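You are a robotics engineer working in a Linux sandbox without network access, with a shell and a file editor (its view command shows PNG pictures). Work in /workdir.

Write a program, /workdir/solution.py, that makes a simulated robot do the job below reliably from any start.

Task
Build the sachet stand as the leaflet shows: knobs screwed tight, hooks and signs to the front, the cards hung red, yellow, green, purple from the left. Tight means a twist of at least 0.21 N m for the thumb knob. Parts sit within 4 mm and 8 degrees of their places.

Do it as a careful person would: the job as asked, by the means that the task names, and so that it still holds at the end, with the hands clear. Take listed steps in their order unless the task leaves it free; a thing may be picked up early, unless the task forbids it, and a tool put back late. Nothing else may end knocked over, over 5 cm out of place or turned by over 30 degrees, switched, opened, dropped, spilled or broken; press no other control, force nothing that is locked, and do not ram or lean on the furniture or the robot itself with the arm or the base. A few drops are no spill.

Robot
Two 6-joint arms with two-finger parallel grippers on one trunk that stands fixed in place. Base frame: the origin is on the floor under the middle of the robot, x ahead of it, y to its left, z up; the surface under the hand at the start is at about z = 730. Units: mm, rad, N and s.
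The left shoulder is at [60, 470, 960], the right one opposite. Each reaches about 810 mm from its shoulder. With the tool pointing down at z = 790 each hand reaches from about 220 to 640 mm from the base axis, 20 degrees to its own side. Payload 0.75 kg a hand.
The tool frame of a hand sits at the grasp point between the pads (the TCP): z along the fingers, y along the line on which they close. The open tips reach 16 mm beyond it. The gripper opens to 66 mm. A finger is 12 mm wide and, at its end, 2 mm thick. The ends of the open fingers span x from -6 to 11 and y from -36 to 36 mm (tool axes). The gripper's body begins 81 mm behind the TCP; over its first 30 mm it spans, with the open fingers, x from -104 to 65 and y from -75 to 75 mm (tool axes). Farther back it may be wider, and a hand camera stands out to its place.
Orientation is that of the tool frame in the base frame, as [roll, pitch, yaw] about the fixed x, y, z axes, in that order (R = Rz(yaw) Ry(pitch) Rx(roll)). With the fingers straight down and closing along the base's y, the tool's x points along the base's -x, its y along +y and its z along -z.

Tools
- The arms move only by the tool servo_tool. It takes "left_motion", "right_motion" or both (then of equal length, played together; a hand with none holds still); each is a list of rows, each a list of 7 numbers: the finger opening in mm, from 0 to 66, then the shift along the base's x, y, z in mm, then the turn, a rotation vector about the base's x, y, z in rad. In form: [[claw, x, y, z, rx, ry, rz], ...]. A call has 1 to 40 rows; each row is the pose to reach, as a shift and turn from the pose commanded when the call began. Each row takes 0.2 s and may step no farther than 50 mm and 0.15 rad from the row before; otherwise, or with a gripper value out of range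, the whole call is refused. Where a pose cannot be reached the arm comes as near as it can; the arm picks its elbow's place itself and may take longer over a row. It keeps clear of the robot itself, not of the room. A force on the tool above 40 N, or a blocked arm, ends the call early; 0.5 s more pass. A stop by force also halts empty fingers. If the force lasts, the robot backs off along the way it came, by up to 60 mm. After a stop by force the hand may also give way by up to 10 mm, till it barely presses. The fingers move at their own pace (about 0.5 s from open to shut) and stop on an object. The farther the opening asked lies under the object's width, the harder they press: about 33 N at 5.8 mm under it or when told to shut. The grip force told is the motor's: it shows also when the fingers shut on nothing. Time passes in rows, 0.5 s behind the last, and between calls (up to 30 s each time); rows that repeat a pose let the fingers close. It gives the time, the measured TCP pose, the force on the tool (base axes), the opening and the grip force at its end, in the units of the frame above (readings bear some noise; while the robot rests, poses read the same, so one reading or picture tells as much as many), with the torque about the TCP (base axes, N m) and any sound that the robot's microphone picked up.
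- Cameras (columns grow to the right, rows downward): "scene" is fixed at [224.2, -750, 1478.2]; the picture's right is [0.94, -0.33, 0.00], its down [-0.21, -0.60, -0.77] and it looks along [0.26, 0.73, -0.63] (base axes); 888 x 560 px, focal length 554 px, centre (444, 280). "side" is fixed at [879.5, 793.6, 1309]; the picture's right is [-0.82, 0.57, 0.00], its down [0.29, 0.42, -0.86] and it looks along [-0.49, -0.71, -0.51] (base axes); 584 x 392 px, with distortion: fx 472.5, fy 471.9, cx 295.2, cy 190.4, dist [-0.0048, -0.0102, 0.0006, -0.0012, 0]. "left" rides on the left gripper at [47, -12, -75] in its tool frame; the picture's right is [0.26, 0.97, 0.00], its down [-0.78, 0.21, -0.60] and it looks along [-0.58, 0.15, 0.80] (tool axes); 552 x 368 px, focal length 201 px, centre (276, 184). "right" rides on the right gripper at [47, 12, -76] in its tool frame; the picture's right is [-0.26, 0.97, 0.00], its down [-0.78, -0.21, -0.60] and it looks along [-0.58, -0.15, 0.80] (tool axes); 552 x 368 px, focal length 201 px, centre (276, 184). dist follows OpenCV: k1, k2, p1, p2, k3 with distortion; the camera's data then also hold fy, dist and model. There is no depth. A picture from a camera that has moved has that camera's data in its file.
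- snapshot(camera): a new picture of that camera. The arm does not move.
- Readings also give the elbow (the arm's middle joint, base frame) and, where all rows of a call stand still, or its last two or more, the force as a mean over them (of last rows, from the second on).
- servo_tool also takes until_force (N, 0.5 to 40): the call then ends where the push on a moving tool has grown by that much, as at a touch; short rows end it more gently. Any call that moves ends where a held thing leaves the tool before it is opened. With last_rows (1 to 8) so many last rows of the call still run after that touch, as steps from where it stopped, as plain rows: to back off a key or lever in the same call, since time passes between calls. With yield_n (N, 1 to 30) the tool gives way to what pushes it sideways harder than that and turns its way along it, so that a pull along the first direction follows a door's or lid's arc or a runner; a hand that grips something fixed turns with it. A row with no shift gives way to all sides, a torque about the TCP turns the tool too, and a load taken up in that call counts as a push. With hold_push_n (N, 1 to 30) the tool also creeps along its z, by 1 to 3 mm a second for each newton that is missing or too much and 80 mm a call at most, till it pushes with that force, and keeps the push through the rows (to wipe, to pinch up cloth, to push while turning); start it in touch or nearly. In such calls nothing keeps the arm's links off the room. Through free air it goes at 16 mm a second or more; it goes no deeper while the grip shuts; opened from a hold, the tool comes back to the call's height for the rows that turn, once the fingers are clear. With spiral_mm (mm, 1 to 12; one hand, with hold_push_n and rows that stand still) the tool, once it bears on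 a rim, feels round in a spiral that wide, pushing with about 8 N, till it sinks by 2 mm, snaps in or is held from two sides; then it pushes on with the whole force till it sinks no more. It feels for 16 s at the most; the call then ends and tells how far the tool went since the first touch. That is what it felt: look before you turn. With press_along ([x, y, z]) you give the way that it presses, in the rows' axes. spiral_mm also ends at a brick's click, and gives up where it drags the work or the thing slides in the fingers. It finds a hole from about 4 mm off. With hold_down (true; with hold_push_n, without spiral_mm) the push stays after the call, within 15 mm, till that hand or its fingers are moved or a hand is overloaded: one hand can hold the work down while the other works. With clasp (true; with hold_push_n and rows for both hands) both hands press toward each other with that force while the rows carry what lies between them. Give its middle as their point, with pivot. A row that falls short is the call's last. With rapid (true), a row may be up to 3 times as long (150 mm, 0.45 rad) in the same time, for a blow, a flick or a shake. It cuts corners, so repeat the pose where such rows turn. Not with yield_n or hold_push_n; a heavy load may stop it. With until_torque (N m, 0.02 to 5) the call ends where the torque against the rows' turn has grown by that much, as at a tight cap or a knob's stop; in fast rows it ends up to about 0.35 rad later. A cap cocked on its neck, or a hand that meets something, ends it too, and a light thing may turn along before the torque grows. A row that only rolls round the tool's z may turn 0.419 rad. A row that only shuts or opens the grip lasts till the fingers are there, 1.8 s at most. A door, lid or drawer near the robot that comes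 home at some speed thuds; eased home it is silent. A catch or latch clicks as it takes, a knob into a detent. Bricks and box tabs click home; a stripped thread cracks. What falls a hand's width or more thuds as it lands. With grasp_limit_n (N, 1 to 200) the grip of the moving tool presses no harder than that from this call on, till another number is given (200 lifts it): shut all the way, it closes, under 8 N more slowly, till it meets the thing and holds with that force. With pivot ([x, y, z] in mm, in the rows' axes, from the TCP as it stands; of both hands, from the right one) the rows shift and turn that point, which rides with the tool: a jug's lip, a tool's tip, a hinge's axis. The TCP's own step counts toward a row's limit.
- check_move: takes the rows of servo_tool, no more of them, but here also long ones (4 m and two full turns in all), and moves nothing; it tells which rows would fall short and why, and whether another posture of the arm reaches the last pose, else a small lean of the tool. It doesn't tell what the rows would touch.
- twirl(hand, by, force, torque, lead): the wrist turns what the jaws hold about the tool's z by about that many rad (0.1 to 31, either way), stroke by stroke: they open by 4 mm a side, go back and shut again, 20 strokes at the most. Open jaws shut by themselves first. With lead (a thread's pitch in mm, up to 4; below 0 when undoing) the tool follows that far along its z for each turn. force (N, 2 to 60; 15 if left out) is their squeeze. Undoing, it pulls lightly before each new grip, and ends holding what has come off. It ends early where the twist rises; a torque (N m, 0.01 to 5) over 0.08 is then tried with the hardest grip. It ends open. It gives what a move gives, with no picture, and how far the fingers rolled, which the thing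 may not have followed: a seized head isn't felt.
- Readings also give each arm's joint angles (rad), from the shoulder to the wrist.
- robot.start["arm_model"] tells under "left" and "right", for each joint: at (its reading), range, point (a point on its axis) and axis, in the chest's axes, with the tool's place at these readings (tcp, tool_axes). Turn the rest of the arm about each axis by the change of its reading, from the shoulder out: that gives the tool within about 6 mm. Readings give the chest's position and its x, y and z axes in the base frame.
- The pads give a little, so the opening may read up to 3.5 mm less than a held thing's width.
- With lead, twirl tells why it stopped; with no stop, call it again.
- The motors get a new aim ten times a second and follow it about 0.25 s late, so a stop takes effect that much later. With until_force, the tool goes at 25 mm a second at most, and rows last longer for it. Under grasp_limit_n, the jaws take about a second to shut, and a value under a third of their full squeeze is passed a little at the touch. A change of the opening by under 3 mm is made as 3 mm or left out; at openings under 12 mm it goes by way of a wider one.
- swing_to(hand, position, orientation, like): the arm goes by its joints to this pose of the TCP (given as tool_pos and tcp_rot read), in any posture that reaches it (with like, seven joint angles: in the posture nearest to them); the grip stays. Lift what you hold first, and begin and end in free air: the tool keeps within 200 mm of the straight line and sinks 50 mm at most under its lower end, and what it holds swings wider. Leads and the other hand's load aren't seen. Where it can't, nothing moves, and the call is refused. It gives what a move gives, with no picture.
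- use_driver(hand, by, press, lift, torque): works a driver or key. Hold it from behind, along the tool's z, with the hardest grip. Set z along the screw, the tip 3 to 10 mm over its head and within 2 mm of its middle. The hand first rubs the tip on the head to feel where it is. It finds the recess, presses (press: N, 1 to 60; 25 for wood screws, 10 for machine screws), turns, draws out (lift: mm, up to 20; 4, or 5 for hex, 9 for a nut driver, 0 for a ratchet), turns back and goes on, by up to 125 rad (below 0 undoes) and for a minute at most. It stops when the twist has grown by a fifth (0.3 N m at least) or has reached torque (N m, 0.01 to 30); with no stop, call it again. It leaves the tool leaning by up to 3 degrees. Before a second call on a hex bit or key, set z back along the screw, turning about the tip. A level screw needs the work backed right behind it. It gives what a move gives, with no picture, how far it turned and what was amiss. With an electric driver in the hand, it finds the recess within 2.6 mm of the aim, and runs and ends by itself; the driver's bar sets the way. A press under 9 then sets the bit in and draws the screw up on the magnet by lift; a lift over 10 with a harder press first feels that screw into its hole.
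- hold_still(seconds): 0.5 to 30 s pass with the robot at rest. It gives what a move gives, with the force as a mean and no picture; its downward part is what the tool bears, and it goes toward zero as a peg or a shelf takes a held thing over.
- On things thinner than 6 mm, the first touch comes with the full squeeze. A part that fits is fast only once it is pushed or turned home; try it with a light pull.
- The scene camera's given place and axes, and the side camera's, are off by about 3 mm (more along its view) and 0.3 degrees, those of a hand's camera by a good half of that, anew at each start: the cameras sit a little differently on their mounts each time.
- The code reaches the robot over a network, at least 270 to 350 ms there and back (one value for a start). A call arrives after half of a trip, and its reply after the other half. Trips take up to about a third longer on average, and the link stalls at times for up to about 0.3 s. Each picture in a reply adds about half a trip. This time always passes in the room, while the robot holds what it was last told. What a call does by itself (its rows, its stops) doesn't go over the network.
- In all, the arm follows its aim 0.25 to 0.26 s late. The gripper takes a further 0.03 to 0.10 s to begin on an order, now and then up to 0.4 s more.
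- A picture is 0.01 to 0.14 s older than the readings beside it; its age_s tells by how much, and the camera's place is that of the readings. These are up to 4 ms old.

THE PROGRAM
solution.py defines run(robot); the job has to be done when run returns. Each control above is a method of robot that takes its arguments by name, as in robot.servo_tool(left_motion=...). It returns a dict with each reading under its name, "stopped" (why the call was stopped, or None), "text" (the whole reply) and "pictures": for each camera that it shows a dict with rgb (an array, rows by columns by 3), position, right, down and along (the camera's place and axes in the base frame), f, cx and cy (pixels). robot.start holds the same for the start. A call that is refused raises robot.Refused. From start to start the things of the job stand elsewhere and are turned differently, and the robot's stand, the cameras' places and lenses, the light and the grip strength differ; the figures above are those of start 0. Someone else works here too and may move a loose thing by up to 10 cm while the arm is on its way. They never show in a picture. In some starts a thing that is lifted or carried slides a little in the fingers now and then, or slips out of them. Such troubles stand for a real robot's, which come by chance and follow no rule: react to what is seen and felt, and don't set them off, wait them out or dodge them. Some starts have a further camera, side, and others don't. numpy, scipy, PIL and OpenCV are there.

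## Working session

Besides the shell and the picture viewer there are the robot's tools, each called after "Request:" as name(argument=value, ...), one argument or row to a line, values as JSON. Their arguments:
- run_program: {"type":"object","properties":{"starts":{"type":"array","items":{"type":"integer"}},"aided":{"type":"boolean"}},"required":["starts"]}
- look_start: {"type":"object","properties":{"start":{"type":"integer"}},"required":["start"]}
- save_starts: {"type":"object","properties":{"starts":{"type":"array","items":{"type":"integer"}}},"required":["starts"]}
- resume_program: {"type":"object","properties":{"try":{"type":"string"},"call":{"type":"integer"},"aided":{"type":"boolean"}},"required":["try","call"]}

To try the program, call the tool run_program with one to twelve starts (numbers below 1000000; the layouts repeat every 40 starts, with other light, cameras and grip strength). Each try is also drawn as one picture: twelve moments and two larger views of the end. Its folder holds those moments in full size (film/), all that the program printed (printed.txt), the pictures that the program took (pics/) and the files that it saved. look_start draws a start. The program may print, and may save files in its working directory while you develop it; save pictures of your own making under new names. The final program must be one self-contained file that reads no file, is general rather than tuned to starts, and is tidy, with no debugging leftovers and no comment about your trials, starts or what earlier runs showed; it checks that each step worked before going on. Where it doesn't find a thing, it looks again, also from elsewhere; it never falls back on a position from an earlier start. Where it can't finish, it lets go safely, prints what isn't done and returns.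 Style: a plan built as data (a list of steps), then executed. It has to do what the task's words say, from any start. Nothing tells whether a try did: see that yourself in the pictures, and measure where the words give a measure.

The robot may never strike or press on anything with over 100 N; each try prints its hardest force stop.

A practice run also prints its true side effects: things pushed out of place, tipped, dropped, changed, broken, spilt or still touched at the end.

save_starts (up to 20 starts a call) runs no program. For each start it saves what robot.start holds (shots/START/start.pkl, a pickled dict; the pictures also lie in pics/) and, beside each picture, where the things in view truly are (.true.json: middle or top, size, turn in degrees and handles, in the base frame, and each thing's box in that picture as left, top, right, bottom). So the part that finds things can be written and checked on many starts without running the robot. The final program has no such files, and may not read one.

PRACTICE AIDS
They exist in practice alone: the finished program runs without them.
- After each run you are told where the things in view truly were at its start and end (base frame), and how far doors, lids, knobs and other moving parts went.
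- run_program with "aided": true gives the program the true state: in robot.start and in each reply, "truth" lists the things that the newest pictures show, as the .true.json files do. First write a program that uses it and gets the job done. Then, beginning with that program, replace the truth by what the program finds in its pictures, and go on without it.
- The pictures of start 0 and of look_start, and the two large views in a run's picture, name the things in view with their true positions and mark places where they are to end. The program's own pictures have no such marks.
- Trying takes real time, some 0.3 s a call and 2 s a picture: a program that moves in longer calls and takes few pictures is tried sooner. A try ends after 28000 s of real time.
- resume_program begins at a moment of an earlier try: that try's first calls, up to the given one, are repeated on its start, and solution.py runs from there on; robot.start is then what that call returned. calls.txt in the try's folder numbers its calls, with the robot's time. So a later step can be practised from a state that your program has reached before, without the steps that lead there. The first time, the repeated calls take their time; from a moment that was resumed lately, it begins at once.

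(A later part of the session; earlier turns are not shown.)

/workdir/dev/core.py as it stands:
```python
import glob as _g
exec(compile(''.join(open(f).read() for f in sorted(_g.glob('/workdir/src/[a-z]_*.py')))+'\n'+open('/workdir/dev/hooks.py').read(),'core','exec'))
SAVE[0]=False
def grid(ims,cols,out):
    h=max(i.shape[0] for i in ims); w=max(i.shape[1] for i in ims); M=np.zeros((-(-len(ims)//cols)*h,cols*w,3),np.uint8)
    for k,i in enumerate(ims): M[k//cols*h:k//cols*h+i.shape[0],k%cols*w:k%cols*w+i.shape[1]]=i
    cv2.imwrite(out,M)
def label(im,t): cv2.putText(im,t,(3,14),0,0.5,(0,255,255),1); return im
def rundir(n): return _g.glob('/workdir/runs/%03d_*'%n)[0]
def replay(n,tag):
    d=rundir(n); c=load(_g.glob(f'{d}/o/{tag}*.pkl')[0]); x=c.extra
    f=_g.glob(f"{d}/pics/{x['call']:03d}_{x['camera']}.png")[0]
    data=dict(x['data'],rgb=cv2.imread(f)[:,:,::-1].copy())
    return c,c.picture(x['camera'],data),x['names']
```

```bash
cd /workdir; cat src/m_ways.py src/n_bar.py src/o_knobs.py src/p_cards.py src/z_job.py
```

```text
# ---------------------------------------------------------------- how each part is held and where it may go

@dataclass
class Grip:
    """The tool's pose on a part. Taking the part may tip it by the skew. A rough grip only serves to move it to a free place."""
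    cost: float
    pose: np.ndarray
    width: float
    opening: float
    skew: np.ndarray = field(default_factory=pose)
    rough: bool = False


def grips_about(points, closings, leans, width, opening, toll=0.08, short=0.0):
    """The fingers lean about the line on which they close, above zero with the camera on top, and stop short of a point."""
    return [Grip(toll * abs(lean) + 3 * (lean < 0) + extra, backed(grip_at(point, closing, turn(rad(lean) * closing) @ -Z), short), width, opening)
            for (*point, extra), closing, lean in product(points, closings, leans)]


def variants(grips, toll, **changes):
    return [replace(grip, cost=grip.cost + toll, **changes) for grip in grips]


def bar_grips():
    places = [(0, 0, 12, 0), (0, 0, 15, 4), (0, 0, 18.5, 25), (-30, 0, 13, 10), (30, 0, 13, 10), (-60, 0, 13, 28), (60, 0, 13, 28)]
    grips = grips_about(places, (Y, -Y), (0, 12, 24, 34, 44, -12, -24, -34), 34, 52)
    far = grips_about([(x, 0, 16, abs(x) / 6) for x in (-85, -45, 0, 45, 85)], (Y, -Y), (0, 24, 34, -24, -34), 35, 58)
    return grips + [grip for angle in (-13, 13) for grip in variants(far, 14, skew=pose(R=Rx(rad(angle))), rough=True)]


def hook_grips():
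    """A hook that lies on its side is pinched beside its wire, or taken by the two ends of its block and peg."""
    grips = grips_about([(0, 0, 14, 0)], (X, -X), (0, 15, 30, 42, -20), 14, 28)
    grips += grips_about([(0, 0, 10, 20)], (Y, -Y), (0, 25, 42, -25, -44), 14, 28, short=13.5)
    grips += variants(grips_about([(0, 0, 10, 0)], (Y, -Y), (66, 90, -66, -90), 14, 28, 0, 13.5), 14, rough=True)
    ends = [Grip(height + 0.1 * abs(lean), grip_at((height * side, 0, 3), closing, Rz(rad(lean)) @ X * -side), 30, 46, rough=True)
            for side, height, closing, lean in product((1, -1), (6, 9), (Z, -Z), (0, 18, -18, 35, -35))]
    return grips + ends + variants(ends, 12, opening=38)


Kind = namedtuple("Kind", "grips snug")
AROUND = (X, Y, -X, -Y)
CARD_GRIPS = grips_about([(-13, 0, 145, 0), (13, 0, 145, 0)], (Y, -Y), (0, 20, 32, 44), 1.5, 20)
KINDS = {
    "plate": Kind(grips_about([(0, 0, 42, 0)], (Y, -Y), (0, 15, 30, 45, -20), 4, 24), 14),
    "header": Kind(grips_about([(0, 0, 52, 0)], (Y, -Y), (0, 15, 30, 45, -20), 4, 24), 14),
    "post": Kind(grips_about([(0, 0, 100, 0), (0, 0, 125, 2)], AROUND, (55, 70, 82), 20, 38, 0)
                 + grips_about([(0, 0, 100, 12)], AROUND, (55, 70, 85), 20, 38, 0, short=5), 42),
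    "bar": Kind(bar_grips(), 0),
    "knob": Kind(grips_about([(0, 0, 13.5, 0)], np.c_[ring(0, 0, 1, 8), np.zeros(8)], (0, 18, 32, 45, 58, -22, -38), 27.7, 46), 0),
    "hook": Kind(hook_grips(), 12),
    "card": Kind(CARD_GRIPS + variants(CARD_GRIPS, 12, skew=pose(R=Rx(rad(3))), opening=34), 30)}


def socket_seats(side):
    return [Seat("foot", flat(*SOCKETS[side], 8, k * np.pi / 2), 42, (10, 10, 0), (2, 2), (1.5, 1.5), (4, 4), (2, 2)) for k in range(4)]


def hole_seat(on, x, y, z):
    return Seat(on, pose((x, y, z)), 12, (3.5, 3.5, -12), (2, 2), (0.3, 0.3), (0.5, 0.5), (2, 2), dip=4,
                play=(0.4, 1.4, 0.4, 1.5), droop=2.7)


PLATE_SEAT = Seat("foot", pose((0, HOLDER_Y, 8)), 10.5, (35, 0, 0), (3, 0), (2.5, 0), (6, 0), (0, 6))


class Spot(Seat):
    """A free place, where a part lies as it happens to."""

    def approach(self, height, *_):
        return pose(height * self.place[2, :3])


class Ways(Seating):
    def free_places(self, name, attitude=LEVEL, count=150):
        """Seats on the table and on the trays where a part lies clear of everything else."""
        trays, seats = [(inv(self.pose(n)), SHAPES[n].boxes[0]) for n in TRAYS], []
        obstacles = np.concatenate([self.surroundings(name), self.fixed])
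        boxes = boxes_from([np.percentile(corners(SHAPES[name].boxes).reshape(-1, 3) @ attitude.T, (0, 100), axis=0).T])
        bottom = boxes[0, 0, 2] - boxes[0, 4, 2]
        boxes[:, 4] += [10, 10, -1.5]
        for x, y, yaw in self.random.uniform((self.edge + 45, -500, -np.pi), (600, 600, np.pi), (4000, 3)):
            raised = any(np.all(np.abs(apply(back, (x, y, 0)) - box[0])[:2] < box[4, :2] - 30) for back, box in trays)
            T = flat(x, y, TABLE + 8 * raised - bottom, yaw)
            if len(seats) < count and separation(placed(T, boxes), obstacles, 1).min() > 0:
                place = inv(self.pose("left tray")) @ T @ pose(R=attitude)
                seats.append(Spot("left tray", place, 0, toll=8, play=(3, 5, 3, 3), skill="set_down"))
        return seats

    def fitness(self, name, T, free, holds, taking):
        """The strain of each of these (hand, grip) on a part between one pose and another, where it has come free."""
        grips, out = KINDS[kind_of(name)].grips, {}
        obstacles = {hand: self.obstacles(hand, [name, OTHER[hand]]) for hand in HANDS}
        for hand, number in holds:
            grip = grips[number]
            held, cost = grip.skew @ grip.pose if taking else grip.pose, 0.0
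            for share, tool in ((1, T @ held), (0.3, backed(T @ held, STANDOFF + 3)), (0.3, free @ held)):
                cost += share * self.strain(hand, tool, grip.opening, obstacles[hand]) if cost < np.inf else 0
            if cost < np.inf:
                out[hand, number] = cost
        return out

    def way_for(self, name, free, goals, relays, shunned):
        """The cheapest row of (hand, grip, seat) that takes a part to one of its goals, by way of a relay if that is better."""
        def at(seat, holds):
            T, holds = seat.frame(self.estimate), [hold for hold in holds if isinstance(seat, Spot) or not grips[hold[1]].rough]
            return self.fitness(name, T, T @ seat.approach(22), holds, False)

        def cheapest(first, second, seat):
            legs = [(first[hold] + strain + grips[hold[1]].cost + seat.toll, [(*hold, seat)]) for hold, strain in second.items() if hold in first]
            return min(legs, key=cost_of, default=(np.inf, []))

        grips = KINDS[kind_of(name)].grips
        every = [(hand, number) for hand in HANDS for number in range(len(grips))]
        start = {hold: cost + 10 * shunned.count((name, *hold)) for hold, cost in self.fitness(name, self.pose(name), free, every, True).items()}
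        ends = [(seat, at(seat, every)) for seat in goals]
        best = min((cheapest(start, end, seat) for seat, end in ends), key=cost_of, default=(np.inf, []))
        for relay in relays(name) if ends and best[0] > 14 else ():
            there = cheapest(start, at(relay, start), relay)
            if there[0] + 10 < best[0]:
                again = at(relay, {hold for _, end in ends for hold in end})
                onward = min((cheapest(again, end, seat) for seat, end in ends), key=cost_of)
                best = min(best, (there[0] + 10 + onward[0], there[1] + onward[1]), key=cost_of)
        return best


# ---------------------------------------------------------------- the cross bar

STUD_LENGTH = STUD_TOP - POST_LENGTH


class Studs(Seat):
    """The bar's seat on the two studs as they stand; the hole that is its leading corner lies right over its stud."""

    def frame(self, estimate):
        foot = estimate.pose("foot")
        tops = sorted((apply(estimate.relative(f"post {i}", "foot"), (0, 0, STUD_TOP)) for i in (1, 2)), key=lambda p: p[0])
        R = Rz(np.arctan2(*(tops[1] - tops[0])[1::-1]))
        return foot @ pose(np.r_[tops[int(self.corner[0] > 0)][:2], self.place[2, 3]] - R @ self.corner, R)


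def stud_seat(x, tilt=2.5):
    return Studs("foot", pose((0, SOCKETS[0][1], 8 + POST_LENGTH)), STUD_LENGTH, (x, 0, 0), (tilt, 0), rub=(6, 6), dip=4,
                 play=(2, 0.3, 0.3, 0.6), skill="lay_bar")


class BarWork(Ways):
    def lay_bar(self, hand, seat):
        """Threads the bar on the nearer stud, then on the other, and lowers it. It pivots in the fingers, which the camera sees."""
        ends = sorted((x for x, _ in SOCKETS), key=lambda x: abs(self.pads_on("bar")[0, 3] + 15 - x))
        self.travel(hand, self.tool_for(hand, seat.frame(self.estimate) @ stud_seat(ends[0]).approach(18)))
        for attempt in range(12):
            threaded = [x for x in ends if self.sunk(hand, stud_seat(x)) > 4.5]
            if len(threaded) == 2:
                self.press_in(hand, stud_seat(ends[0], 0))
                self.watch(hand, ["foot"])
                if min(self.sunk(hand, stud_seat(x)) for x in ends) > STUD_LENGTH - 5:
                    return self.rest(hand)
                continue
            seat = stud_seat(-threaded[0], -3.5) if threaded else stud_seat(ends[0])
            free = [f"post {i}" for i in (1, 2) if all(self.estimate.relative(f"post {i}", "foot")[0, 3] * x < 0 for x in threaded)]
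            if attempt:
                self.slide(hand, self.tool_for(hand, seat.frame(self.estimate) @ seat.approach(8)), 4)
            self.hover(hand, seat, 4, ["foot", "plate", *free])
            self.feel_in(hand, seat)
            self.watch(hand, ["foot"], ("scene",))
        raise Trouble("the bar does not go onto the studs")


# ---------------------------------------------------------------- the knobs

PITCH, LEAD_IN, THREAD = 1.25, 5.0, 6.9
BITING, TIGHT = 0.25, 0.45
KNOB_PERCHES = [Seat("bar", flat(x, -2, BAR_THICKNESS, k * np.pi / 2), 0, play=(2, 0.5, 0.3, 8), skill="set_down")
                for x in (-108, -62, 0, 62, 108) for k in range(4)]


def knob_seats(post):
    return [Seat(post, flat(0, 0, STUD_TOP - LEAD_IN, k * np.pi / 2), LEAD_IN, rub=(3.5, 3.5), press=3, dip=3, force=5,
                 play=(0.5, 1, 1.5, 4)) for k in range(4)]


class KnobWork(BarWork):
    def knob_gap(self, name):
        return self.estimate.relative(name, "bar")[2, 3] - BAR_THICKNESS

    def straddle(self, name):
        """Puts the fingers of the better placed hand round a knob, on its axis and with the wrist wound back."""
        frame = self.estimate.frames[name]
        frame.base = frame.base @ pose(R=Rotation.align_vectors([self.pose(name)[2, :3]], [Z])[0].as_matrix())
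        height = 20.0 - self.knob_gap(name)
        options = []
        for hand in HANDS:
            obstacles = self.obstacles(hand, [name, OTHER[hand]])
            for grip in (pose((0, 0, height), Rz(k * np.pi / 4) @ DOWN) for k in range(8)):
                q = self.arms[hand].solve(self.pose(name) @ grip)
                options.append((self.strain(hand, self.pose(name) @ grip, 42, obstacles) + 40 * abs(SIDE[hand] * q[5] + 2.42), hand, grip))
        cost, hand, grip = min(options, key=lambda option: option[0])
        if cost == np.inf:
            raise Trouble(f"no hand can turn the {name}")
        self.park(OTHER[hand])
        self.reach_for(hand, name, grip, 42)
        return hand

    def wind(self, hand, room, free):
        """Turns a gripped knob by one stroke, freely at first and then in short steps. Tells whether it has come to a stop.

        The twist that is read includes the wrist's friction, and a weak grip rides over the knob's corners before it reads much.
        """
        arm, bites = self.arms[hand], 0
        end = SIDE[hand] * arm.q[5] + room
        if free > 0.5:
            self.roll(hand, min(free, room), until_torque=0.2)
        for _ in range(30):
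            left = end - SIDE[hand] * arm.q[5]
            if bites > 1 or left < 0.07:
                break
            slipped = self.roll(hand, min(0.14 if bites else 0.26, left))
            bites += sum([arm.twist > BITING, arm.twist > TIGHT, bool(slipped and bites)])
        if arm.twist > 0.15:
            self.roll(hand, -arm.twist / STIFFNESS[5] * 1000)
        return bites > 1

    def unscrew(self, hand, angle):
        while angle > 0:
            way = min(angle, SIDE[hand] * self.arms[hand].q[5] + HIGHEST[5] - 0.12)
            self.fingers(hand, 0)
            self.roll(hand, -way)
            self.fingers(hand, 42)
            angle -= way
            if angle > 0:
                self.roll(hand, 1.5 * np.pi)

    def screw(self, name):
        """Screws a knob down until it stops. If it stops above the bar it has caught askew, and is turned back."""
        hand = self.straddle(name)
        arm, turned = self.arms[hand], 0.0
        start = arm.q[5]
        room = (HIGHEST[5] - 0.12 - SIDE[hand] * start) // (np.pi / 4) * np.pi / 4
        for _ in range(16):
            if not 24 < self.fingers(hand, 0) < 31:
                raise Trouble(f"the fingers did not close on the {name}")
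            stopped = self.wind(hand, room, min(self.knob_gap(name) - 0.55, THREAD - turned / (2 * np.pi) * PITCH) / PITCH * 2 * np.pi)
            stroke = SIDE[hand] * (arm.q[5] - start)
            turned += stroke
            self.fingers(hand, 42)
            if not stopped:
                self.roll(hand, -np.round(stroke / (np.pi / 4)) * np.pi / 4)
            self.estimate.loosen(name, spread(0.1, 0.1, 1.2, 10))
            self.look(hand, [name, "bar"])
            if stopped and self.knob_gap(name) > 3.5:
                self.unscrew(hand, turned + 0.5)
                raise Trouble(f"the {name} has caught askew")
            if stopped:
                return self.back_off(hand, name)
        raise Trouble(f"the {name} does not get tight")


# ---------------------------------------------------------------- the cards

HANG_Y, HANGING, THREADING, TUG = -36.0, 137.7, 128.0, 14.0


class Wire(Seat):
    """A card's seat on a hook: it hangs plumb, halfway along the wire."""

    def frame(self, estimate):
        hole = apply(estimate.pose(self.on), self.place[:3, 3])
        return flat(*hole[:2], hole[2] - HANGING, yaw_of(estimate.pose("bar")))

    def approach(self, height, *_):
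        return pose((0, WIRE[2, 1] - HANG_Y - height - 6, WIRE[2, 2] - WIRE[1, 2] + HANGING - THREADING))


def card_seat(hook, y=HANG_Y):
    place = pose((0, y, np.interp(y, WIRE[::-1, 1], WIRE[::-1, 2])))
    return Wire(hook, place, 0, (0, 0, HANGING), play=(3, 2, 1, 6), skill="hang")


class CardWork(KnobWork):
    def on_wire(self, hand, hook, y, rise=HANGING - THREADING):
        """The tool's pose with the held card at that place along a hook's wire, raised so that the wire is in mid hole."""
        return self.tool_for(hand, shifted(card_seat(hook, y).frame(self.estimate), rise * Z))

    def hang(self, hand, seat):
        """Runs the card's hole along the wire from its tip, then draws the card down: the wire has to stop it."""
        hook, tip, marks = seat.on, WIRE[2, 1], self.near(seat.on, 200)
        self.travel(hand, self.on_wire(hand, hook, tip - 28))
        self.call_witness(hand, seat)
        cameras = () if self.witness else ("scene", "side")
        self.watch(hand, marks, cameras, True)
        self.slide(hand, self.on_wire(hand, hook, tip - 10), 6)
        for _ in range(3):
            self.watch(hand, marks, (), True)
            goal, point = self.on_wire(hand, hook, tip - 10), self.held_point(hand, (0, 0, THREADING))
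            within = tolerance(1.8, 4, 3, axis=self.pose("bar")[:3, 1])
            if self.arms[hand].fewest_joints(goal, point, within)[1] < 1.3:
                break
            self.settle(hand, goal, within, point, 3)
        self.follow(hand, [self.arms[hand].solve(self.on_wire(hand, hook, y)) for y in np.linspace(tip - 4, HANG_Y, 9)])
        self.urge(hand, self.line(hand, self.on_wire(hand, hook, HANG_Y, -TUG), 4))
        drop = -self.offset(self.arms[hand].held, seat)[2]
        self.rest(hand)
        if drop > 0.55 * TUG or drop < -0.6 * TUG:
            self.unhang(hand, hook)
            raise Trouble("the wire has missed the card's hole")

    def unhang(self, hand, hook):
        now = apply(self.estimate.relative(self.arms[hand].held, hook), (0, 0, THREADING))[1]
        places = np.r_[now, np.arange(now, WIRE[2, 1] - 28, -5)]
        self.follow(hand, [self.arms[hand].solve(self.on_wire(hand, hook, y)) for y in places])


# ---------------------------------------------------------------- the job

LEFT, RIGHT, ATTEMPTS = 0, 1, 12
SIGN_SEATS = {"plate": PLATE_SEAT, "header": Seat("bar", pose((0, SLOT_Y, 4)), 10, (75, 0, 0), (1.5, 0), (2.5, 0), (6, 0), (0, 8))}


@dataclass
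class Errand:
    """A part on its way: the hand and the grip that carry it, and the seat that it goes to next."""
    name: str
    hand: str
    grip: int
    seat: Seat
    tries: int = 0


class Job(CardWork):
    def __init__(self, robot):
        super().__init__(robot)
        self.fitted, self.seats, self.shunned, self.errand = {}, {}, [], None
        self.step, self.placed_by, self.again = None, {}, []

    def spare(self, kind):
        return [n for n in self.things() if kind_of(n) == kind and n not in self.fitted.values()]

    def unsettle(self):
        """Whatever was touched may have given way a little; the frame sways in its sockets and the hooks rock in their holes."""
        for name, seat in self.seats.items():
            if kind_of(name) == "hook":
                self.presume(name, seat)
        for name in BASES:
            self.estimate.loosen(name, spread(0.5, 0, 0, 0.15))
        if "bar" in self.fitted:
            self.estimate.loosen("bar", spread(1.5, 0.1, 0.1, 0.3))
            for side in (LEFT, RIGHT):
                self.estimate.loosen(self.fitted["post", side], spread(0, 0.4, 0, 0), pose(POST_LENGTH * Z))

    def hook_under(self, name):
        parent = self.estimate.frames[name].parent
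        return parent if parent and kind_of(parent) == "hook" else None

    def freed(self, name):
        """The pose in which a part has come free of where it is."""
        if self.hook_under(name):
            return self.pose(name) @ card_seat(self.hook_under(name)).approach(22)
        return shifted(self.pose(name), (KINDS[kind_of(name)].snug + 8) * Z)

    def pick_up(self, names, goals, relays):
        """Takes the part that has the easiest way. If none has a way to a goal, any other seat may offer a better grip."""
        names = [self.errand.name] if self.errand else names
        for ends in (goals, None):
            ways = {n: self.way_for(n, self.freed(n), ends or [s for s in relays(n) if s.depth], relays, self.shunned) for n in names}
            name = min(ways, key=lambda n: ways[n][0])
            if ways[name][0] < np.inf:
                break
        else:
            raise Trouble(f"no hand can take the {name} to its place")
        (hand, number, seat), kind, hook = ways[name][1][0], KINDS[kind_of(name)], self.hook_under(name)
        self.errand = Errand(name, hand, number, seat)
        self.shunned.append((name, hand, number))
        self.park(OTHER[hand])
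        self.unsettle()
        self.take(hand, name, kind.grips[number])
        if hook:
            self.unhang(hand, hook)
        else:
            self.lift(hand, kind.snug, 25)

    def handiest(self, hand, seats):
        """The seat that suits the arm best with the part as it is held, if any does."""
        arm, obstacles = self.arms[hand], self.obstacles(hand, [OTHER[hand]])
        strains = [sum(self.strain(hand, self.tool_for(hand, seat.frame(self.estimate) @ seat.approach(height)), arm.gap + 16, obstacles)
                       for height in (10, 24)) for seat in seats]
        return seats[int(np.argmin(strains))] if min(strains, default=np.inf) < np.inf else None

    def bring(self, role, names, goals, relays=lambda name: []):
        """Takes one of these parts to one of the goals. It goes on from wherever an earlier attempt left the part.

        A part that will not go into its seat is left somewhere else, to be taken with another grip.
        """
        for _ in range(6):
            if len(self.free_hands()) == 2:
                self.pick_up(names, goals, relays)
            errand = self.errand
            errand.tries += 1
            if errand.tries > 2:
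                errand.seat, errand.tries = self.handiest(errand.hand, relays(errand.name)) or errand.seat, 1
                self.shunned += [(errand.name, errand.hand, errand.grip)] * 2
            self.unsettle()
            getattr(self, errand.seat.skill)(errand.hand, errand.seat)
            self.let_go(errand.hand, errand.seat)
            if any(errand.seat.on == goal.on and np.allclose(errand.seat.place, goal.place) for goal in goals):
                self.fitted[role], self.seats[errand.name], self.errand = errand.name, errand.seat, None
                self.placed_by[errand.name], self.shunned = self.step, []
                return
        raise Trouble(f"the {self.errand.name} does not get to its place")

    def vacant(self, seats):
        """Those of the seats that hold no part."""
        parts = np.array([self.pose(n)[:3, 3] for n in self.things() if n not in BASES])
        return [seat for seat in seats if norm(parts - seat.frame(self.estimate)[:3, 3], axis=1).min() > 14]

    def fit_sign(self, name):
        self.bring(name, [name], [SIGN_SEATS[name]])

    def fit_post(self, side):
        self.bring(("post", side), self.spare("post"), socket_seats(side), lambda name: self.vacant(socket_seats(LEFT) * side))

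    def fit_bar(self):
        self.bring("bar", ["bar"], [stud_seat(SOCKETS[RIGHT][0])], self.free_places)
        for side in (LEFT, RIGHT):
            post = self.fitted["post", side]
            R = self.estimate.relative(post, "bar")[:3, :3]
            self.estimate.put(post, "bar", pose((SOCKETS[side][0], 0, 0), R) @ pose(-POST_LENGTH * Z), np.zeros(6))
            self.estimate.loosen(post, spread(0.4, 0.8, 0.2, 1.5), pose(POST_LENGTH * Z))

    def fit_knob(self, side):
        self.bring(("knob", side), self.spare("knob"), knob_seats(self.fitted["post", side]), lambda name: self.vacant(KNOB_PERCHES))

    def tighten(self, side):
        self.unsettle()
        self.screw(self.fitted["knob", side])

    def fit_hook(self, number):
        *holes, goal = [hole_seat("bar", x, HOOK_Y, BAR_THICKNESS) for x in HOOK_HOLES[:number + 1]]
        holes += [hole_seat("left tray", *guess.base[:3, 3]) for guess in HOOK_RACK]
        self.bring(("hook", number), self.spare("hook"), [goal], lambda name: self.vacant(holes) + self.side_places(name))

    def side_places(self, name):
        """Other places for a hook that lies on its side."""
        rise = self.pose(name)[2, 0]
        return self.free_places(name, Ry(-np.sign(rise) * np.pi / 2)) if abs(rise) > 0.7 else []

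    def fit_card(self, number):
        goal, *hooks = [card_seat(self.fitted["hook", n]) for n in range(number, 4)]
        self.bring(("card", number), [COLOURS[number] + " card"], [goal], lambda name: self.vacant(hooks))

    def inspect(self):
        """Looks the stand over. For a part that has left its seat, the step that put it there is to be done again."""
        self.unsettle()
        self.look_afresh()
        middle = apply(self.pose("bar"), (0, -20, -40))
        self.view(middle, 300, [self.view(middle, 300, (), HANDS, X - Z)], HANDS, X - Z)
        loose = [name for name in self.seats if kind_of(name) in ("plate", "hook", "card", "header")]
        for name in [name for name in loose if self.borne_out(name, self.views[-2:]) < -1.5]:
            self.refind(name)
            if not self.sits(name, self.seats[name]):
                self.fitted = {role: other for role, other in self.fitted.items() if other != name}
                self.again.append(self.placed_by[name])
                del self.seats[name]

    def clear_hands(self):
        for hand in HANDS:
            self.park(hand)

    def withdraw(self, hand):
        """Takes the strain off a hand and draws it back from whatever it is near."""
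        arm = self.arms[hand]
        self.rest(hand)
        if not arm.held and arm.opening == 0:
            self.fingers(hand, float(np.clip(arm.gap + 16, 20, 66)))
        for _ in range(3 if arm.held == "bar" else 1):
            if self.clearance(hand, [arm.q], self.obstacles(hand))[0] > 12:
                return
            if not arm.held:
                self.slide(hand, backed(arm.true_pose(), 40))
            elif kind_of(arm.held) == "card":
                self.slide(hand, shifted(arm.true_pose(), -45 * self.pose(arm.held)[:3, 1]))
            else:
                self.lift(hand, KINDS[kind_of(arm.held)].snug)

    def recover(self, trouble):
        for hand in HANDS:
            self.withdraw(hand)
        self.witness = ()
        self.look_afresh()
        if isinstance(trouble, Lost):
            self.refind(trouble.name)

    def put_aside(self, hand):
        """Sets the held part down on the free place that suits the arm best."""
        name = self.arms[hand].held
        seat = self.handiest(hand, self.free_places(name))
        if seat:
            self.set_down(hand, seat)
            self.fingers(hand, min(self.arms[hand].gap + 16, 66))
            self.release(hand, None)
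            self.back_off(hand, name)

    def stand_down(self):
        """Lets go and takes the hands clear, as far as that can be done."""
        for action, hand in product((self.withdraw, self.put_aside, self.park), HANDS):
            if action != self.put_aside or self.arms[hand].held:
                with suppress(Trouble, self.robot.Refused):
                    action(hand)

    def carry_out(self, step):
        """Tries a step until it has worked; tells whether it has."""
        self.step, trouble = step, None
        for _ in range(ATTEMPTS):
            try:
                if trouble:
                    self.recover(trouble)
                self.roll_call(self.snap("scene"))
                step.action(self, *step.arguments)
                return True
            except (Trouble, self.robot.Refused) as error:
                trouble = error
                print(f"{step.title}: {error}")
        return False


@dataclass
class Step:
    title: str
    action: callable
    arguments: tuple = ()


SIDES = {"right": RIGHT, "left": LEFT}
PLAN = [
    Step("find the trays and the foot", Job.find_bases),
    Step("find the parts on the right tray", Job.survey_right_tray),
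    Step("find the parts on the left tray", Job.survey_left_tray),
    Step("bring the foot within reach", Job.bring_foot),
    Step("put the price plate into its holder", Job.fit_sign, ("plate",)),
    *(Step(f"stand the {word} post in its socket", Job.fit_post, (side,)) for word, side in SIDES.items()),
    Step("lay the cross bar on the posts", Job.fit_bar),
    *(step for word, side in SIDES.items() for step in (Step(f"set the {word} knob on its stud", Job.fit_knob, (side,)),
                                                        Step(f"screw the {word} knob tight", Job.tighten, (side,)))),
    *(Step(f"put a hook into hole {number + 1}", Job.fit_hook, (number,)) for number in (3, 2, 1, 0)),
    *(Step(f"hang the {colour} card", Job.fit_card, (number,)) for number, colour in enumerate(COLOURS)),
    Step("put the header into the bar's slot", Job.fit_sign, ("header",)),
    Step("look the stand over", Job.inspect),
    Step("take the hands clear", Job.clear_hands)]


def run(robot):
    job, steps = Job(robot), list(PLAN)
    while steps and job.carry_out(steps[0]):
        steps, job.again = sorted(job.again, key=PLAN.index) + steps[1:], []
    if steps:
        job.stand_down()
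        print("Not done:", "; ".join(step.title for step in steps))
    else:
        print("The stand is built.")
```

```bash
cd /workdir; cat dev/log.py; cat dev/hooks.py; cat dev/x50.py; cat H; ls dev | tr '\n' ' '; ls runs | tr '\n' ' '; df -h . | tail -1
```

```text
# ======== dev logging for the whole job
from itertools import groupby
def trace(name,after):
    f=getattr(Job,name)
    def g(s,*a,**k):
        r=f(s,*a,**k); after(s,r,*a,**k); return r
    setattr(Job,name,g)
def st(c,h,t):
    a=c.arms[h]; say(t,show(a.true_pose()),'gap %.1f sq %.0f'%(a.gap,a.squeeze),'F',a.force.round())
def table(c,edge):
    trays=np.array([corners(placed(c.pose(n),SHAPES[n].boxes[:1]))[0] for n in ('left tray','right tray')]); back,middle=trays[...,0].max(),trays[...,1].mean(); c.edge=edge
    c.fixed=np.concatenate([TABLE_TOP,boxes_from([((back+40,1200),(middle-280,middle+280),(TABLE,1020)),((back+170,1200),(-1500,1500),(TABLE,1500)),((edge,1200),(-1500,trays[...,1].min()-70),(TABLE,930)),((edge,1200),(trays[...,1].max()+260,1500),(TABLE,1100))])])
fl=lambda v:' '.join('%.1f'%x for x in v)
def sstate(c,h,seat):
    name=c.arms[h].held; C=c.estimate.doubt(name,seat.on,seat.corner)
    return '[%s | %s] sd %s Fz %.0f'%(fl(c.offset(name,seat)-seat.depth*Z),fl(deg(rotvec((inv(seat.frame(c.estimate))@c.pose(name))[:3,:3]))),fl(np.sqrt(np.diag(C)[:3])),c.arms[h].force[2])
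KEYS={'post':'square post','hook':'display hook','knob':'thumb knob','bar':'cross bar','plate':'sachet price plate','header':'spice header','foot':'sachet stand foot','red':'chilli sachet card','yellow':'turmeric sachet card','green':'mint sachet card','purple':'masala sachet card'}
def truth_of(c,name):
    key=KEYS.get(name.split()[0])
    if key not in TRUTH: return ''
    m=apply(c.pose(name),middle_of(name)); t=min(TRUTH[key],key=lambda t:norm(np.array(t['centre'])-m))
    return 'est %s y%.0f t%.0f truth d%s y%d t%d'%(m.round(),deg(yaw_of(c.pose(name))),angle_between(c.pose(name)[:3,2],Z),(np.array(t['centre'])-m).round(1),t['yaw'],t['tilt'])
trace('plan_drag',lambda c,p,*a: say('foot',show(c.pose('foot')),p and [(k,len(list(v))-1) for k,v in groupby(x[0] for x in p)]))
trace('pull',lambda c,r,hand,socket,grip,states: st(c,hand,'pulled %.0f'%r))
for nm in ('hover','feel_in','push_home'): trace(nm,lambda c,r,h,seat,*a,nm=nm,**k: say(nm,sstate(c,h,seat)))
def wit_(c,r,h,seat):
    if not c.witness: return say('NO WITNESS')
    p=apply(c.pose(c.arms[h].held),seat.corner); d=p-c.pose(OTHER[h])[:3,3]; e=p-c.pose(h)[:3,3]
    say('  witness far %.0f tilt %.0f toward %.0f vs own %.0f closing %.0f'%(norm(d),angle_between(d,-Z),deg(np.arctan2(d[1],d[0])),angle_between(d,e),angle_between(d,c.arms[h].true_pose()[:3,1])))
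trace('call_witness',wit_)
def wat_(c,r,h,marks,*a):
    n=c.arms[h].held; T=c.estimate.relative(n,h+' tool')@pose(middle_of(n)); ref='bar' if 'bar' in c.fitted else 'foot'
    say('  held',n,'in tool',fl(T[:3,3]),'|',truth_of(c,n)[4:].split('] ',1)[-1],'| ref',truth_of(c,ref).split('truth')[-1])
trace('watch',wat_)
trace('take',lambda c,r,h,name,*a,**k: st(c,h,'took '+name))
trace('lift',lambda c,r,h,*a,**k: st(c,h,'lifted'))
trace('hang',lambda c,r,h,seat: say('hung',sstate(c,h,seat)))
trace('way_for',lambda c,r,name,*a,**k: say('  way',name,round(r[0],1),r[1] and [(h,n,int(angle_between(KINDS[kind_of(name)].grips[n].pose[:3,2],-Z)),s.on,int(s.place[0,3])) for h,n,s in r[1]]))
trace('let_go',lambda c,r,h,seat,*a: say('seated',c.errand.name,fl(c.offset(c.errand.name,seat)),truth_of(c,c.errand.name)))
trace('roll',lambda c,r,h,ang,**k: say('  roll %.0f q6 %.0f twist %.2f'%(deg(ang),deg(c.arms[h].q[5]),c.arms[h].twist)))
trace('refind',lambda c,r,name: say('REFOUND',name,c.estimate.frames[name].parent,truth_of(c,name)))
trace('survey_left_tray',lambda c,r: [say('  found',n,c.estimate.frames[n].parent,truth_of(c,n)) for n in c.things() if 'tray' not in n]+[say('edge %.0f'%c.edge)])
_ev=Job.evidence; _sus=Job.suspect; _ver=Job.verify; _dec=Job.decide; _judge=Job.judge; LAST={}
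def ev_(s,*a):
    LAST['ev']=r=_ev(s,*a); return r
def sus_(s,picture,name,*a):
    t=np.trace(s.estimate.P); r=_sus(s,picture,name,*a)
    if np.trace(s.estimate.P)>t+1e-6: say('SHIFTED',name)
    return r
def ver_(s,hand,name,*a):
    T=s.pose(name)
    try: return _ver(s,hand,name,*a)
    finally: say('  verify',name,'%.1f'%LAST.get('ev',0),'moved',fl(difference(T,s.pose(name))[0]),truth_of(s,name))
def judge_(s,*a):
    v=_judge(s,*a); LAST.setdefault('J',[]).append(v); return v
def dec_(s,name,*a):
    LAST['J']=J=[]; r=_dec(s,name,*a); J.sort(key=lambda v:-v.sum()); say('  decide',name,r[1],len(J),*[v.round(1) for v in J[:2]]); return r
Job.evidence,Job.suspect,Job.verify,Job.decide,Job.judge=ev_,sus_,ver_,dec_,judge_
_print=print
def print(*a,**k):
    if 'file' not in k and 'flush' not in k and SAVE[0]: say('!!',*a)
    else: _print(*a,**k)
def go_on(c,first,last=99):
    import traceback
    steps=list(PLAN[first:last])
    while steps:
        step=steps[0]; i=PLAN.index(step); say('==',i,step.title)
        try: ok=c.carry_out(step)
        except Exception: say('CRASH',traceback.format_exc()[-900:]); ok=False
        if not ok: _print('failed at',i,step.title); c.stand_down(); return
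        steps,c.again=sorted(c.again,key=PLAN.index)+steps[1:],[]
        dump(c,'s%02d.pkl'%i)
    _print('done; cpu %.0f'%time.process_time())
_bo=Job.borne_out
def bo_(s,name,pics):
    LAST['ev']=r=_bo(s,name,pics)
    if s.step and s.step.action==Job.inspect: say('  inspect',name,'%.1f'%r,truth_of(s,name).split('truth')[-1])
    return r
Job.borne_out=bo_
def resume(robot,run,start,tag):
    import glob
    d='/workdir/runs/%03d_start%d'%(run,start)
    return load((glob.glob(f'{d}/{tag}.pkl')+sorted(glob.glob(f'{d}/o/{tag}_*.pkl')))[0],Spy(robot))
def run(robot):
    go_on(Job(Spy(robot)),0)
# ======== dev hooks
import pickle,time,os,json,sys
np.set_printoptions(precision=2,suppress=True,linewidth=200)
CALLS=[0]; T0=time.time(); LOG=[]; CLOCK=[0]; TRUTH={}; SAVE=[True]
class Spy:
    def __init__(s,r): s._r=r; s.start=r.start; s.Refused=r.Refused; s._truth(r.start)
    def _truth(s,r):
        t2={}
        for t in r.get('truth') or []: t2.setdefault(t['name'],[]).append(t)
        TRUTH.update(t2)
    def __getattr__(s,n):
        def f(**k):
            CALLS[0]+=1; r=getattr(s._r,n)(**k); CLOCK[0]=r.get('clock',CLOCK[0]); s._truth(r)
            odd=[l for l in r['text'].split('\n') if not l.startswith(('left_','right_','left joints','right joints','clock','chest','taken','picture','truth','stops so far')) and l.strip()]
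            if n!='snapshot' and (r['stopped'] or odd): say('  <%s> %s'%(n,(r['stopped'] or ' / '.join(odd)).replace('; the commanded pose is now the measured one','').replace('stopped in row','row')[:200]),*[o[-42:] for o in odd if 'first touch' in o])
            return r
        return f
def say(*a): print('[%d %.0f]'%(CALLS[0],CLOCK[0]),*a,flush=True,**({'file':open('log.txt','a')} if SAVE[0] else {}))
def short(n): return n.replace(' card','').replace('left tray','LT').replace('right tray','RT').replace('hook ','h').replace('post ','p').replace('knob ','k')
def overlay(E,pic,names,step=None,k=2,gain=1.3):
    im=np.clip(255*(pic.rgb[:,:,::-1]/255.)**(1/gain),0,255).astype('uint8'); im=cv2.resize(im,None,fx=k,fy=k,interpolation=cv2.INTER_CUBIC)
    eye=inv(E.pose(pic.name,step))
    for n in names:
        s=E.sighting(pic,n,step)
        for (u,v),o in zip(pic.project(apply(eye@E.pose(n,step),s.points)),s.outline):
            cv2.circle(im,(int(round(((u+.5)*k-.5)*16)),int(round(((v+.5)*k-.5)*16))),int(8*min(k,1.6)),(0,255,0) if o else (0,255,255),-1,cv2.LINE_AA,4)
    return im
def dump(cell,name,**extra):
    robot,cell.robot=cell.robot,None
    shapes={n:f.shape for n,f in cell.estimate.frames.items()}
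    for f in cell.estimate.frames.values(): f.shape=bool(f.shape)
    frames=cell.estimate.frames; cell.estimate.frames={n:dict(f.__dict__) for n,f in frames.items()}
    d=dict(cell={k:v for k,v in cell.__dict__.items() if k not in('arms','estimate','views','errand','step','placed_by','again','seats')},seats={n:(type(v).__name__,dict(v.__dict__)) for n,v in cell.__dict__.get('seats',{}).items()},P=cell.estimate.P.astype('f4' if 'data' in extra else 'f8'),frames=cell.estimate.frames,arms={h:{k:v for k,v in a.__dict__.items() if k!='estimate'} for h,a in cell.arms.items()},calls=CALLS[0],**extra)
    pickle.dump(d,open(name,'wb'))
    cell.estimate.frames=frames; cell.robot=robot
    for n,f in frames.items(): f.shape=shapes[n]
def load(name,robot=None,cls=None):
    d=pickle.load(open(name,'rb')); cls=cls or globals().get('Job',Cell); c=cls.__new__(cls); c.__dict__.update(d['cell']); c.robot=robot; c.views=[]; c.errand=None; c.step=None; c.placed_by={}; c.again=[]; c.__dict__.setdefault('unsurveyed',set()); c.seats={n:globals()[k](**v) for n,(k,v) in d.get('seats',{}).items()}; E=c.estimate=Estimate(); E.P=d['P'].astype('f8')
    E.frames={n:Frame(**{**f,'shape':SHAPES[n] if f['shape'] else None}) for n,f in d['frames'].items()}; c.arms={}
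    for h,v in d['arms'].items():
        a=c.arms[h]=Arm.__new__(Arm); a.__dict__.update(v); a.estimate=E; E.arms[a.tool]=a
    CALLS[0]=d['calls']; c.extra=d; return c
_look,_picture=Cell.look,Cell.picture
def picture_(s,camera,data):
    p=_picture(s,camera,data); p.data={k:v for k,v in data.items()}; p.call=CALLS[0]; return p
def look_(s,camera,names,picture=None,**k):
    picture=picture or s.snap(camera); t=time.process_time(); tag='%04d_%s'%(picture.call,camera)
    if SAVE[0]:
        os.makedirs('o',exist_ok=True)
        while os.path.exists(f'o/{tag}.pkl'): tag+='x'
        dump(s,f'o/{tag}.pkl',data={k:v for k,v in picture.data.items() if k!='rgb'},names=list(names),camera=camera,call=picture.call)
    fit=_look(s,camera,names,picture,**k)
    say('  look',camera,'z%.1f'%fit.surprise,' '.join('%s:%d/%d'%(short(n),100*fit.support[n],fit.counts[n]) for n in fit.counts if fit.counts[n]>4),'(%.1fs)'%(time.process_time()-t))
    if SAVE[0]: cv2.imwrite(f'o/{tag}.jpg',overlay(s.estimate,picture,names,k=1.5),[1,80])
    return fit
Cell.look,Cell.picture=look_,picture_
def show(T): return '(%.1f %.1f %.1f | %.1f %.1f %.1f)'%(*T[:3,3],*Rotation.from_matrix(T[:3,:3]).as_euler('xyz',degrees=True))
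def from_truth(cell):
    E=cell.estimate; T=TRUTH; put=lambda n,p,b,s: E.put(n,p,b,s,SHAPES[n])
    fl=lambda t,z=TABLE: flat(*t['centre'][:2],z,rad(t['yaw']))
    put('foot',None,fl(T['sachet stand foot'][0]),spread(1,.05,.1,.6))
    P=T['square post']; L=flat(*np.mean([p['centre'][:2] for p in P],0),TABLE,rad(P[0]['yaw']))
    put('left tray',None,L,spread(1,.05,.1,.6)); put('right tray',None,fl(T['spice header'][0]),spread(1,.05,.1,.6))
    for i,x in ((1,-35),(2,35)): put(f'post {i}','left tray',pose((x,0,8)),spread(.4,.5,.1,1))
    for i in range(4): put(f'hook {i+1}','left tray',pose((-30+48*i,-155,22),Rx(rad(3))),spread(.4,1.5,.4,2))
    for i,t in enumerate(T['thumb knob']): put(f'knob {i+1}','left tray',inv(L)@fl(t,TABLE+8),spread(1,.1,.1,2))
    t=T['cross bar'][0]; put('bar','left tray',inv(L)@fl(t,t['centre'][2]-7),spread(1,.5,.5,.6))
    put('plate','right tray',pose((0,-90,8)),spread(.4,1,.1,.5)); put('header','right tray',pose((0,0,8)),spread(.4,1,.1,.3))
    for c,x in (('green',-96),('red',-32),('purple',32),('yellow',96)): put(c+' card','right tray',pose((x,125,8)),spread(.5,1,.1,1))
def run(robot): go_on(resume(robot,42,36,'s03'),4)
#!/bin/bash
# H run start from to [grep -v pattern] [width]
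awk -v f=$3 -v t=$4 '{c=$1; gsub(/\[/,"",c); if (c+0>=f && c+0<=t) print}' /workdir/runs/$(printf %03d $1)_start$2/log.txt | grep -av "${5:-  look }" | sed 's/the force on the tool passed its limit at/F/; s/(the readings.*//; s/ truth / /; s/  */ /g' | cut -c1-${6:-150}
__pycache__ base.py cal1.py cal2.py cal3.py cams17.pkl core.py dry.py dryall.py dryfoot.py ed.py err1.py fit17.pkl footlim.py hooks.py k_foot_old.txt kin.py layouts.pkl log.py par.json rp.py shapes0.py src_ctx7 st1.py surv.py t1.py t2.py t3.py t_mat.py why.py why2.py x1.py x10.py x11.py x12.py x2.py x3.py x4.py x5.py x50.py x6.py x7.py x8.py x9.py 002_start1 004_start0 005_start17 006_start10 007_start33 008_start17 009_start17 010_start17 011_start17 012_start17 013_start17 014_start17 015_start17 016_start17 017_start17 018_start17 019_start17 020_start17 021_start17 022_start17 023_start17 024_start17 025_start17 026_start17 027_start17 028_start17 029_start17 030_start17 031_start17 032_start17 033_start17 034_start17 035_start17 036_start17 037_start0 037_start12 037_start16 037_start18 037_start22 037_start26 037_start27 037_start28 037_start29 037_start4 037_start5 037_start9 038_start22 038_start28 039_start22 039_start28 039_start29 039_start4 040_start1 040_start10 040_start20 040_start25 041_start1 041_start10 041_start13 041_start17 041_start20 041_start22 041_start25 041_start3 041_start36 041_start7 042_start10 042_start13 042_start2 042_start22 042_start29 042_start3 042_start32 042_start35 042_start36 042_start6 042_start7 042_start9 043_start36 044_start43 044_start44 044_start45 044_start46 044_start47 044_start48 044_start49 044_start51 044_start52 044_start54 044_start62 044_start69 045_start44 045_start45 045_start46 045_start47 045_start48 045_start49 045_start51 045_start52 045_start54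 045_start62 045_start69 045_start72 /dev/vda        252G  9.8G   72G  12% /
```

```bash
cd /workdir; cat dev/dry.py 2>/dev/null | head -120; cat dev/dryall.py; cat dev/ed.py
```

```text
# kinematic dry run: no physics, no pictures
exec(open('/workdir/dev/core.py').read()); exec(open('/workdir/dev/log.py').read())
lay=pickle.load(open('/workdir/dev/layouts.pkl','rb'))
class R:
    class Refused(Exception): pass
VERB=[False]; _say=say
def say(*a):
    if VERB[0]: _say(*a)
class Dry(Job):
    def call(s,control,**k): return {'stopped':None,'text':''}
    def follow(s,hand,path,free=True,**k):
        a=s.arms[hand]; s.rows+=len(path)+6; a.q=np.array(path[-1]); a.load=gravity_load(hand,a.q); a.command=forward(hand,a.q)
    urge=lambda s,hand,path,*a: s.follow(hand,path)
    def send(s,*a,**k): return None
    def regain_step(s,hand): s.arms[hand].in_step=True
    def fingers(s,hand,opening,**k):
        a=s.arms[hand]; a.opening=opening; a.gap=opening if opening else 31; return a.gap
    def park_(s): pass
    def look(s,camera,names,*a,**k): return Fit(None,None,0,dict.fromkeys(names,1.0),dict.fromkeys(names,100))
def dry(n,cls=None):
    r=R(); r.start=pickle.load(open(f'/workdir/shots/{n}/start.pkl','rb')); TRUTH.clear(); TRUTH.update(lay[n]['T']); c=(cls or Dry)(r); c.rows=0
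    from_truth(c); c.unsurveyed=set()
    front=min(corners(placed(c.pose(n),SHAPES[n].boxes[:1]))[0,:,0].min() for n in ('left tray','right tray')); table(c,min(front-25,292))
    return c
exec(open('/workdir/dev/dry.py').read())
import sys,time
WIT='-w' in sys.argv; VERB[0]='-vv' in sys.argv
class D2(Dry):
    def verify(s,*a): return []
    def inspect(s): pass
    def urge(s,hand,path,*a): s.follow(hand,path if s.arms[hand].held else path[:-1])
    def watch(s,*a,**k): return []
    def hang(s,hand,seat):
        s.travel(hand,s.on_wire(hand,seat.on,WIRE[2,1]-28)); s.call_witness(hand,seat); s.slide(hand,s.on_wire(hand,seat.on,HANG_Y,1.5))
    def roll_call(s,*a): pass
    def snap(s,camera): return s.picture(camera,s.robot.start['pictures'][camera])
    def call_witness(s,hand,seat):
        if WIT: t=time.time(); Dry.call_witness(s,hand,seat); s.note.append('w%.1f'%(time.time()-t) if s.witness else 'NOW')
    def settle(s,*a,**k): return 0
    def fingers(s,hand,opening,**k):
        a=s.arms[hand]; a.opening=opening; a.gap=opening if opening else (KINDS[kind_of(s.errand.name)].grips[s.errand.grip].width if s.errand else 31); return a.gap
    def insert(s,hand,seat):
        s.travel(hand,s.tool_for(hand,seat.frame(s.estimate)@seat.approach(20))); s.call_witness(hand,seat); s.slide(hand,s.tool_for(hand,seat.frame(s.estimate)))
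    lay_bar=insert
    def lift(s,hand,snug,beyond=12): s.slide(hand,shifted(s.arms[hand].true_pose(),max(snug-3.5,0.1)*Z)); Dry.lift(s,hand,3.5*(snug>0),beyond)
    def screw(s,name):
        h=s.straddle(name); s.slide(h,backed(s.arms[h].true_pose(),45)); s.note.append('screw'+h[0].upper())
    def pick_up(s,names,goals,relays):
        Dry.pick_up(s,names,goals,relays); e=s.errand; g=KINDS[kind_of(e.name)].grips[s.shunned[-1][2]].pose
        s.note.append('%s%s%d%s(%.0f)'%(short(e.name)[:3],e.hand[0].upper(),angle_between(g[:3,2],-Z),'*'*(KINDS[kind_of(e.name)].grips[s.shunned[-1][2]].cost>9)+'^'*(e.seat.on=='left tray'),min(s.costs))); s.costs=[]
    def way_for(s,*a,**k):
        r=Dry.way_for(s,*a,**k); s.costs.append(r[0]); return r
def true_loose(c):
    E=c.estimate; L=c.pose('left tray')
    for k in ('plate','header'): pass
def go(n,first=3):
    c=dry(n,D2); c.note=[]; c.costs=[]; t=time.time(); fails=[]
    for st_ in PLAN[first:-2]:
        try: st_.action(c,*st_.arguments)
        except Trouble as e:
            fails.append(f'{st_.title}: {e}'); 
            er=c.errand; c.errand=None
            for h,a in c.arms.items():
                if a.held: c.release(h,None)
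                a.q=a.solve(leaning((260,-400*SIDE[h],1060)))
            if st_.action==Job.fit_bar:
                c.estimate.put('bar','foot',pose((0,30,208)),np.zeros(6)); c.fitted['bar']='bar'
            elif st_.action not in (Job.fit_sign,Job.fit_card,Job.tighten): break
        if st_.action==Job.bring_foot: c.note.append('foot(%.0f,%.0f,%.0f)'%(*c.foot_state()[:2],deg(c.foot_state()[2])))
    print(n,'%.0fs'%(time.time()-t),' '.join(c.note) if '-v' in sys.argv else c.note[0],'FAIL' if fails else '',fails or '',flush=True); return c
if __name__=='__main__':
    for n in [int(a) for a in sys.argv[1:] if a.isdigit()]: go(n)
def sub(f,a,b,n=1):
    f=f if '/' in f else __import__('glob').glob(f'/workdir/src/{f}_*.py')[0]
    s=open(f).read(); assert a in s,(f,a); open(f,'w').write(s.replace(a,b,n))
def cut(f,a,b,new):
    f=f if '/' in f else __import__('glob').glob(f'/workdir/src/{f}_*.py')[0]
    s=open(f).read(); i=s.index(a); j=s.index(b,i) if b else len(s); open(f,'w').write(s[:i]+new+s[j:])
```

```bash
cd /workdir; for s in 45 47 48 51 54 69 72; do echo "== $s"; tail -n 2 runs/045_start$s/log.txt | cut -c1-140; grep -a "==" runs/045_start$s/log.txt | tail -1; done; cat dev/core.py | head -40
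```

```text
== 45
[32 92]   look left z1.8 foot:89/214 h4:100/7 (0.1s)
[37 104]   look left z1.8 foot:82/204 LT:76/121 (0.1s)
[27 77] == 3 bring the foot within reach
== 47
[37 108]   <servo_tool> row 7 (left hand): the held thing left the tool
[37 108] !! bring the foot within reach: the foot slipped out of the fingers
[25 66] == 3 bring the foot within reach
== 48
[27 66] == 3 bring the foot within reach
[28 66] foot (439.0 -106.3 730.2 | 0.0 -0.0 -175.4) [(15, 6), (12, 15)]
[27 66] == 3 bring the foot within reach
== 51
[38 86]   look right z1.4 foot:74/378 (0.1s)
[39 86]   look scene z1.1 foot:88/113 (0.1s)
[25 55] == 3 bring the foot within reach
== 54
[25 57]   decide bar True 12 [ 1.3  5.3 -0.   2.8  0.3  1.7] [ 5.1  1.3 -0.   2.4  0.6  1.7]
[25 57] == 3 bring the foot within reach
[25 57] == 3 bring the foot within reach
== 69
[46 115]   decide bar True 12 [ 5.6  0.5  2.5 -0.   1.3  4.5] [ 5.5  0.5  2.4 -0.   1.3  4.4]
[46 115]   decide hook 1 False 1 [-0.  -3.4]
[38 86] == 2 find the parts on the left tray
== 72
[25 71]   decide bar True 12 [ 6.3  2.4 -0.   1.8  4.6  2.2] [ 2.7 -1.3 -0.   0.   2.5  1.4]
[25 71] == 3 bring the foot within reach
[25 71] == 3 bring the foot within reach
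import glob as _g
exec(compile(''.join(open(f).read() for f in sorted(_g.glob('/workdir/src/[a-z]_*.py')))+'\n'+open('/workdir/dev/hooks.py').read(),'core','exec'))
SAVE[0]=False
def grid(ims,cols,out):
    h=max(i.shape[0] for i in ims); w=max(i.shape[1] for i in ims); M=np.zeros((-(-len(ims)//cols)*h,cols*w,3),np.uint8)
    for k,i in enumerate(ims): M[k//cols*h:k//cols*h+i.shape[0],k%cols*w:k%cols*w+i.shape[1]]=i
    cv2.imwrite(out,M)
def label(im,t): cv2.putText(im,t,(3,14),0,0.5,(0,255,255),1); return im
def rundir(n): return _g.glob('/workdir/runs/%03d_*'%n)[0]
def replay(n,tag):
    d=rundir(n); c=load(_g.glob(f'{d}/o/{tag}*.pkl')[0]); x=c.extra
    f=_g.glob(f"{d}/pics/{x['call']:03d}_{x['camera']}.png")[0]
    data=dict(x['data'],rgb=cv2.imread(f)[:,:,::-1].copy())
    return c,c.picture(x['camera'],data),x['names']
```

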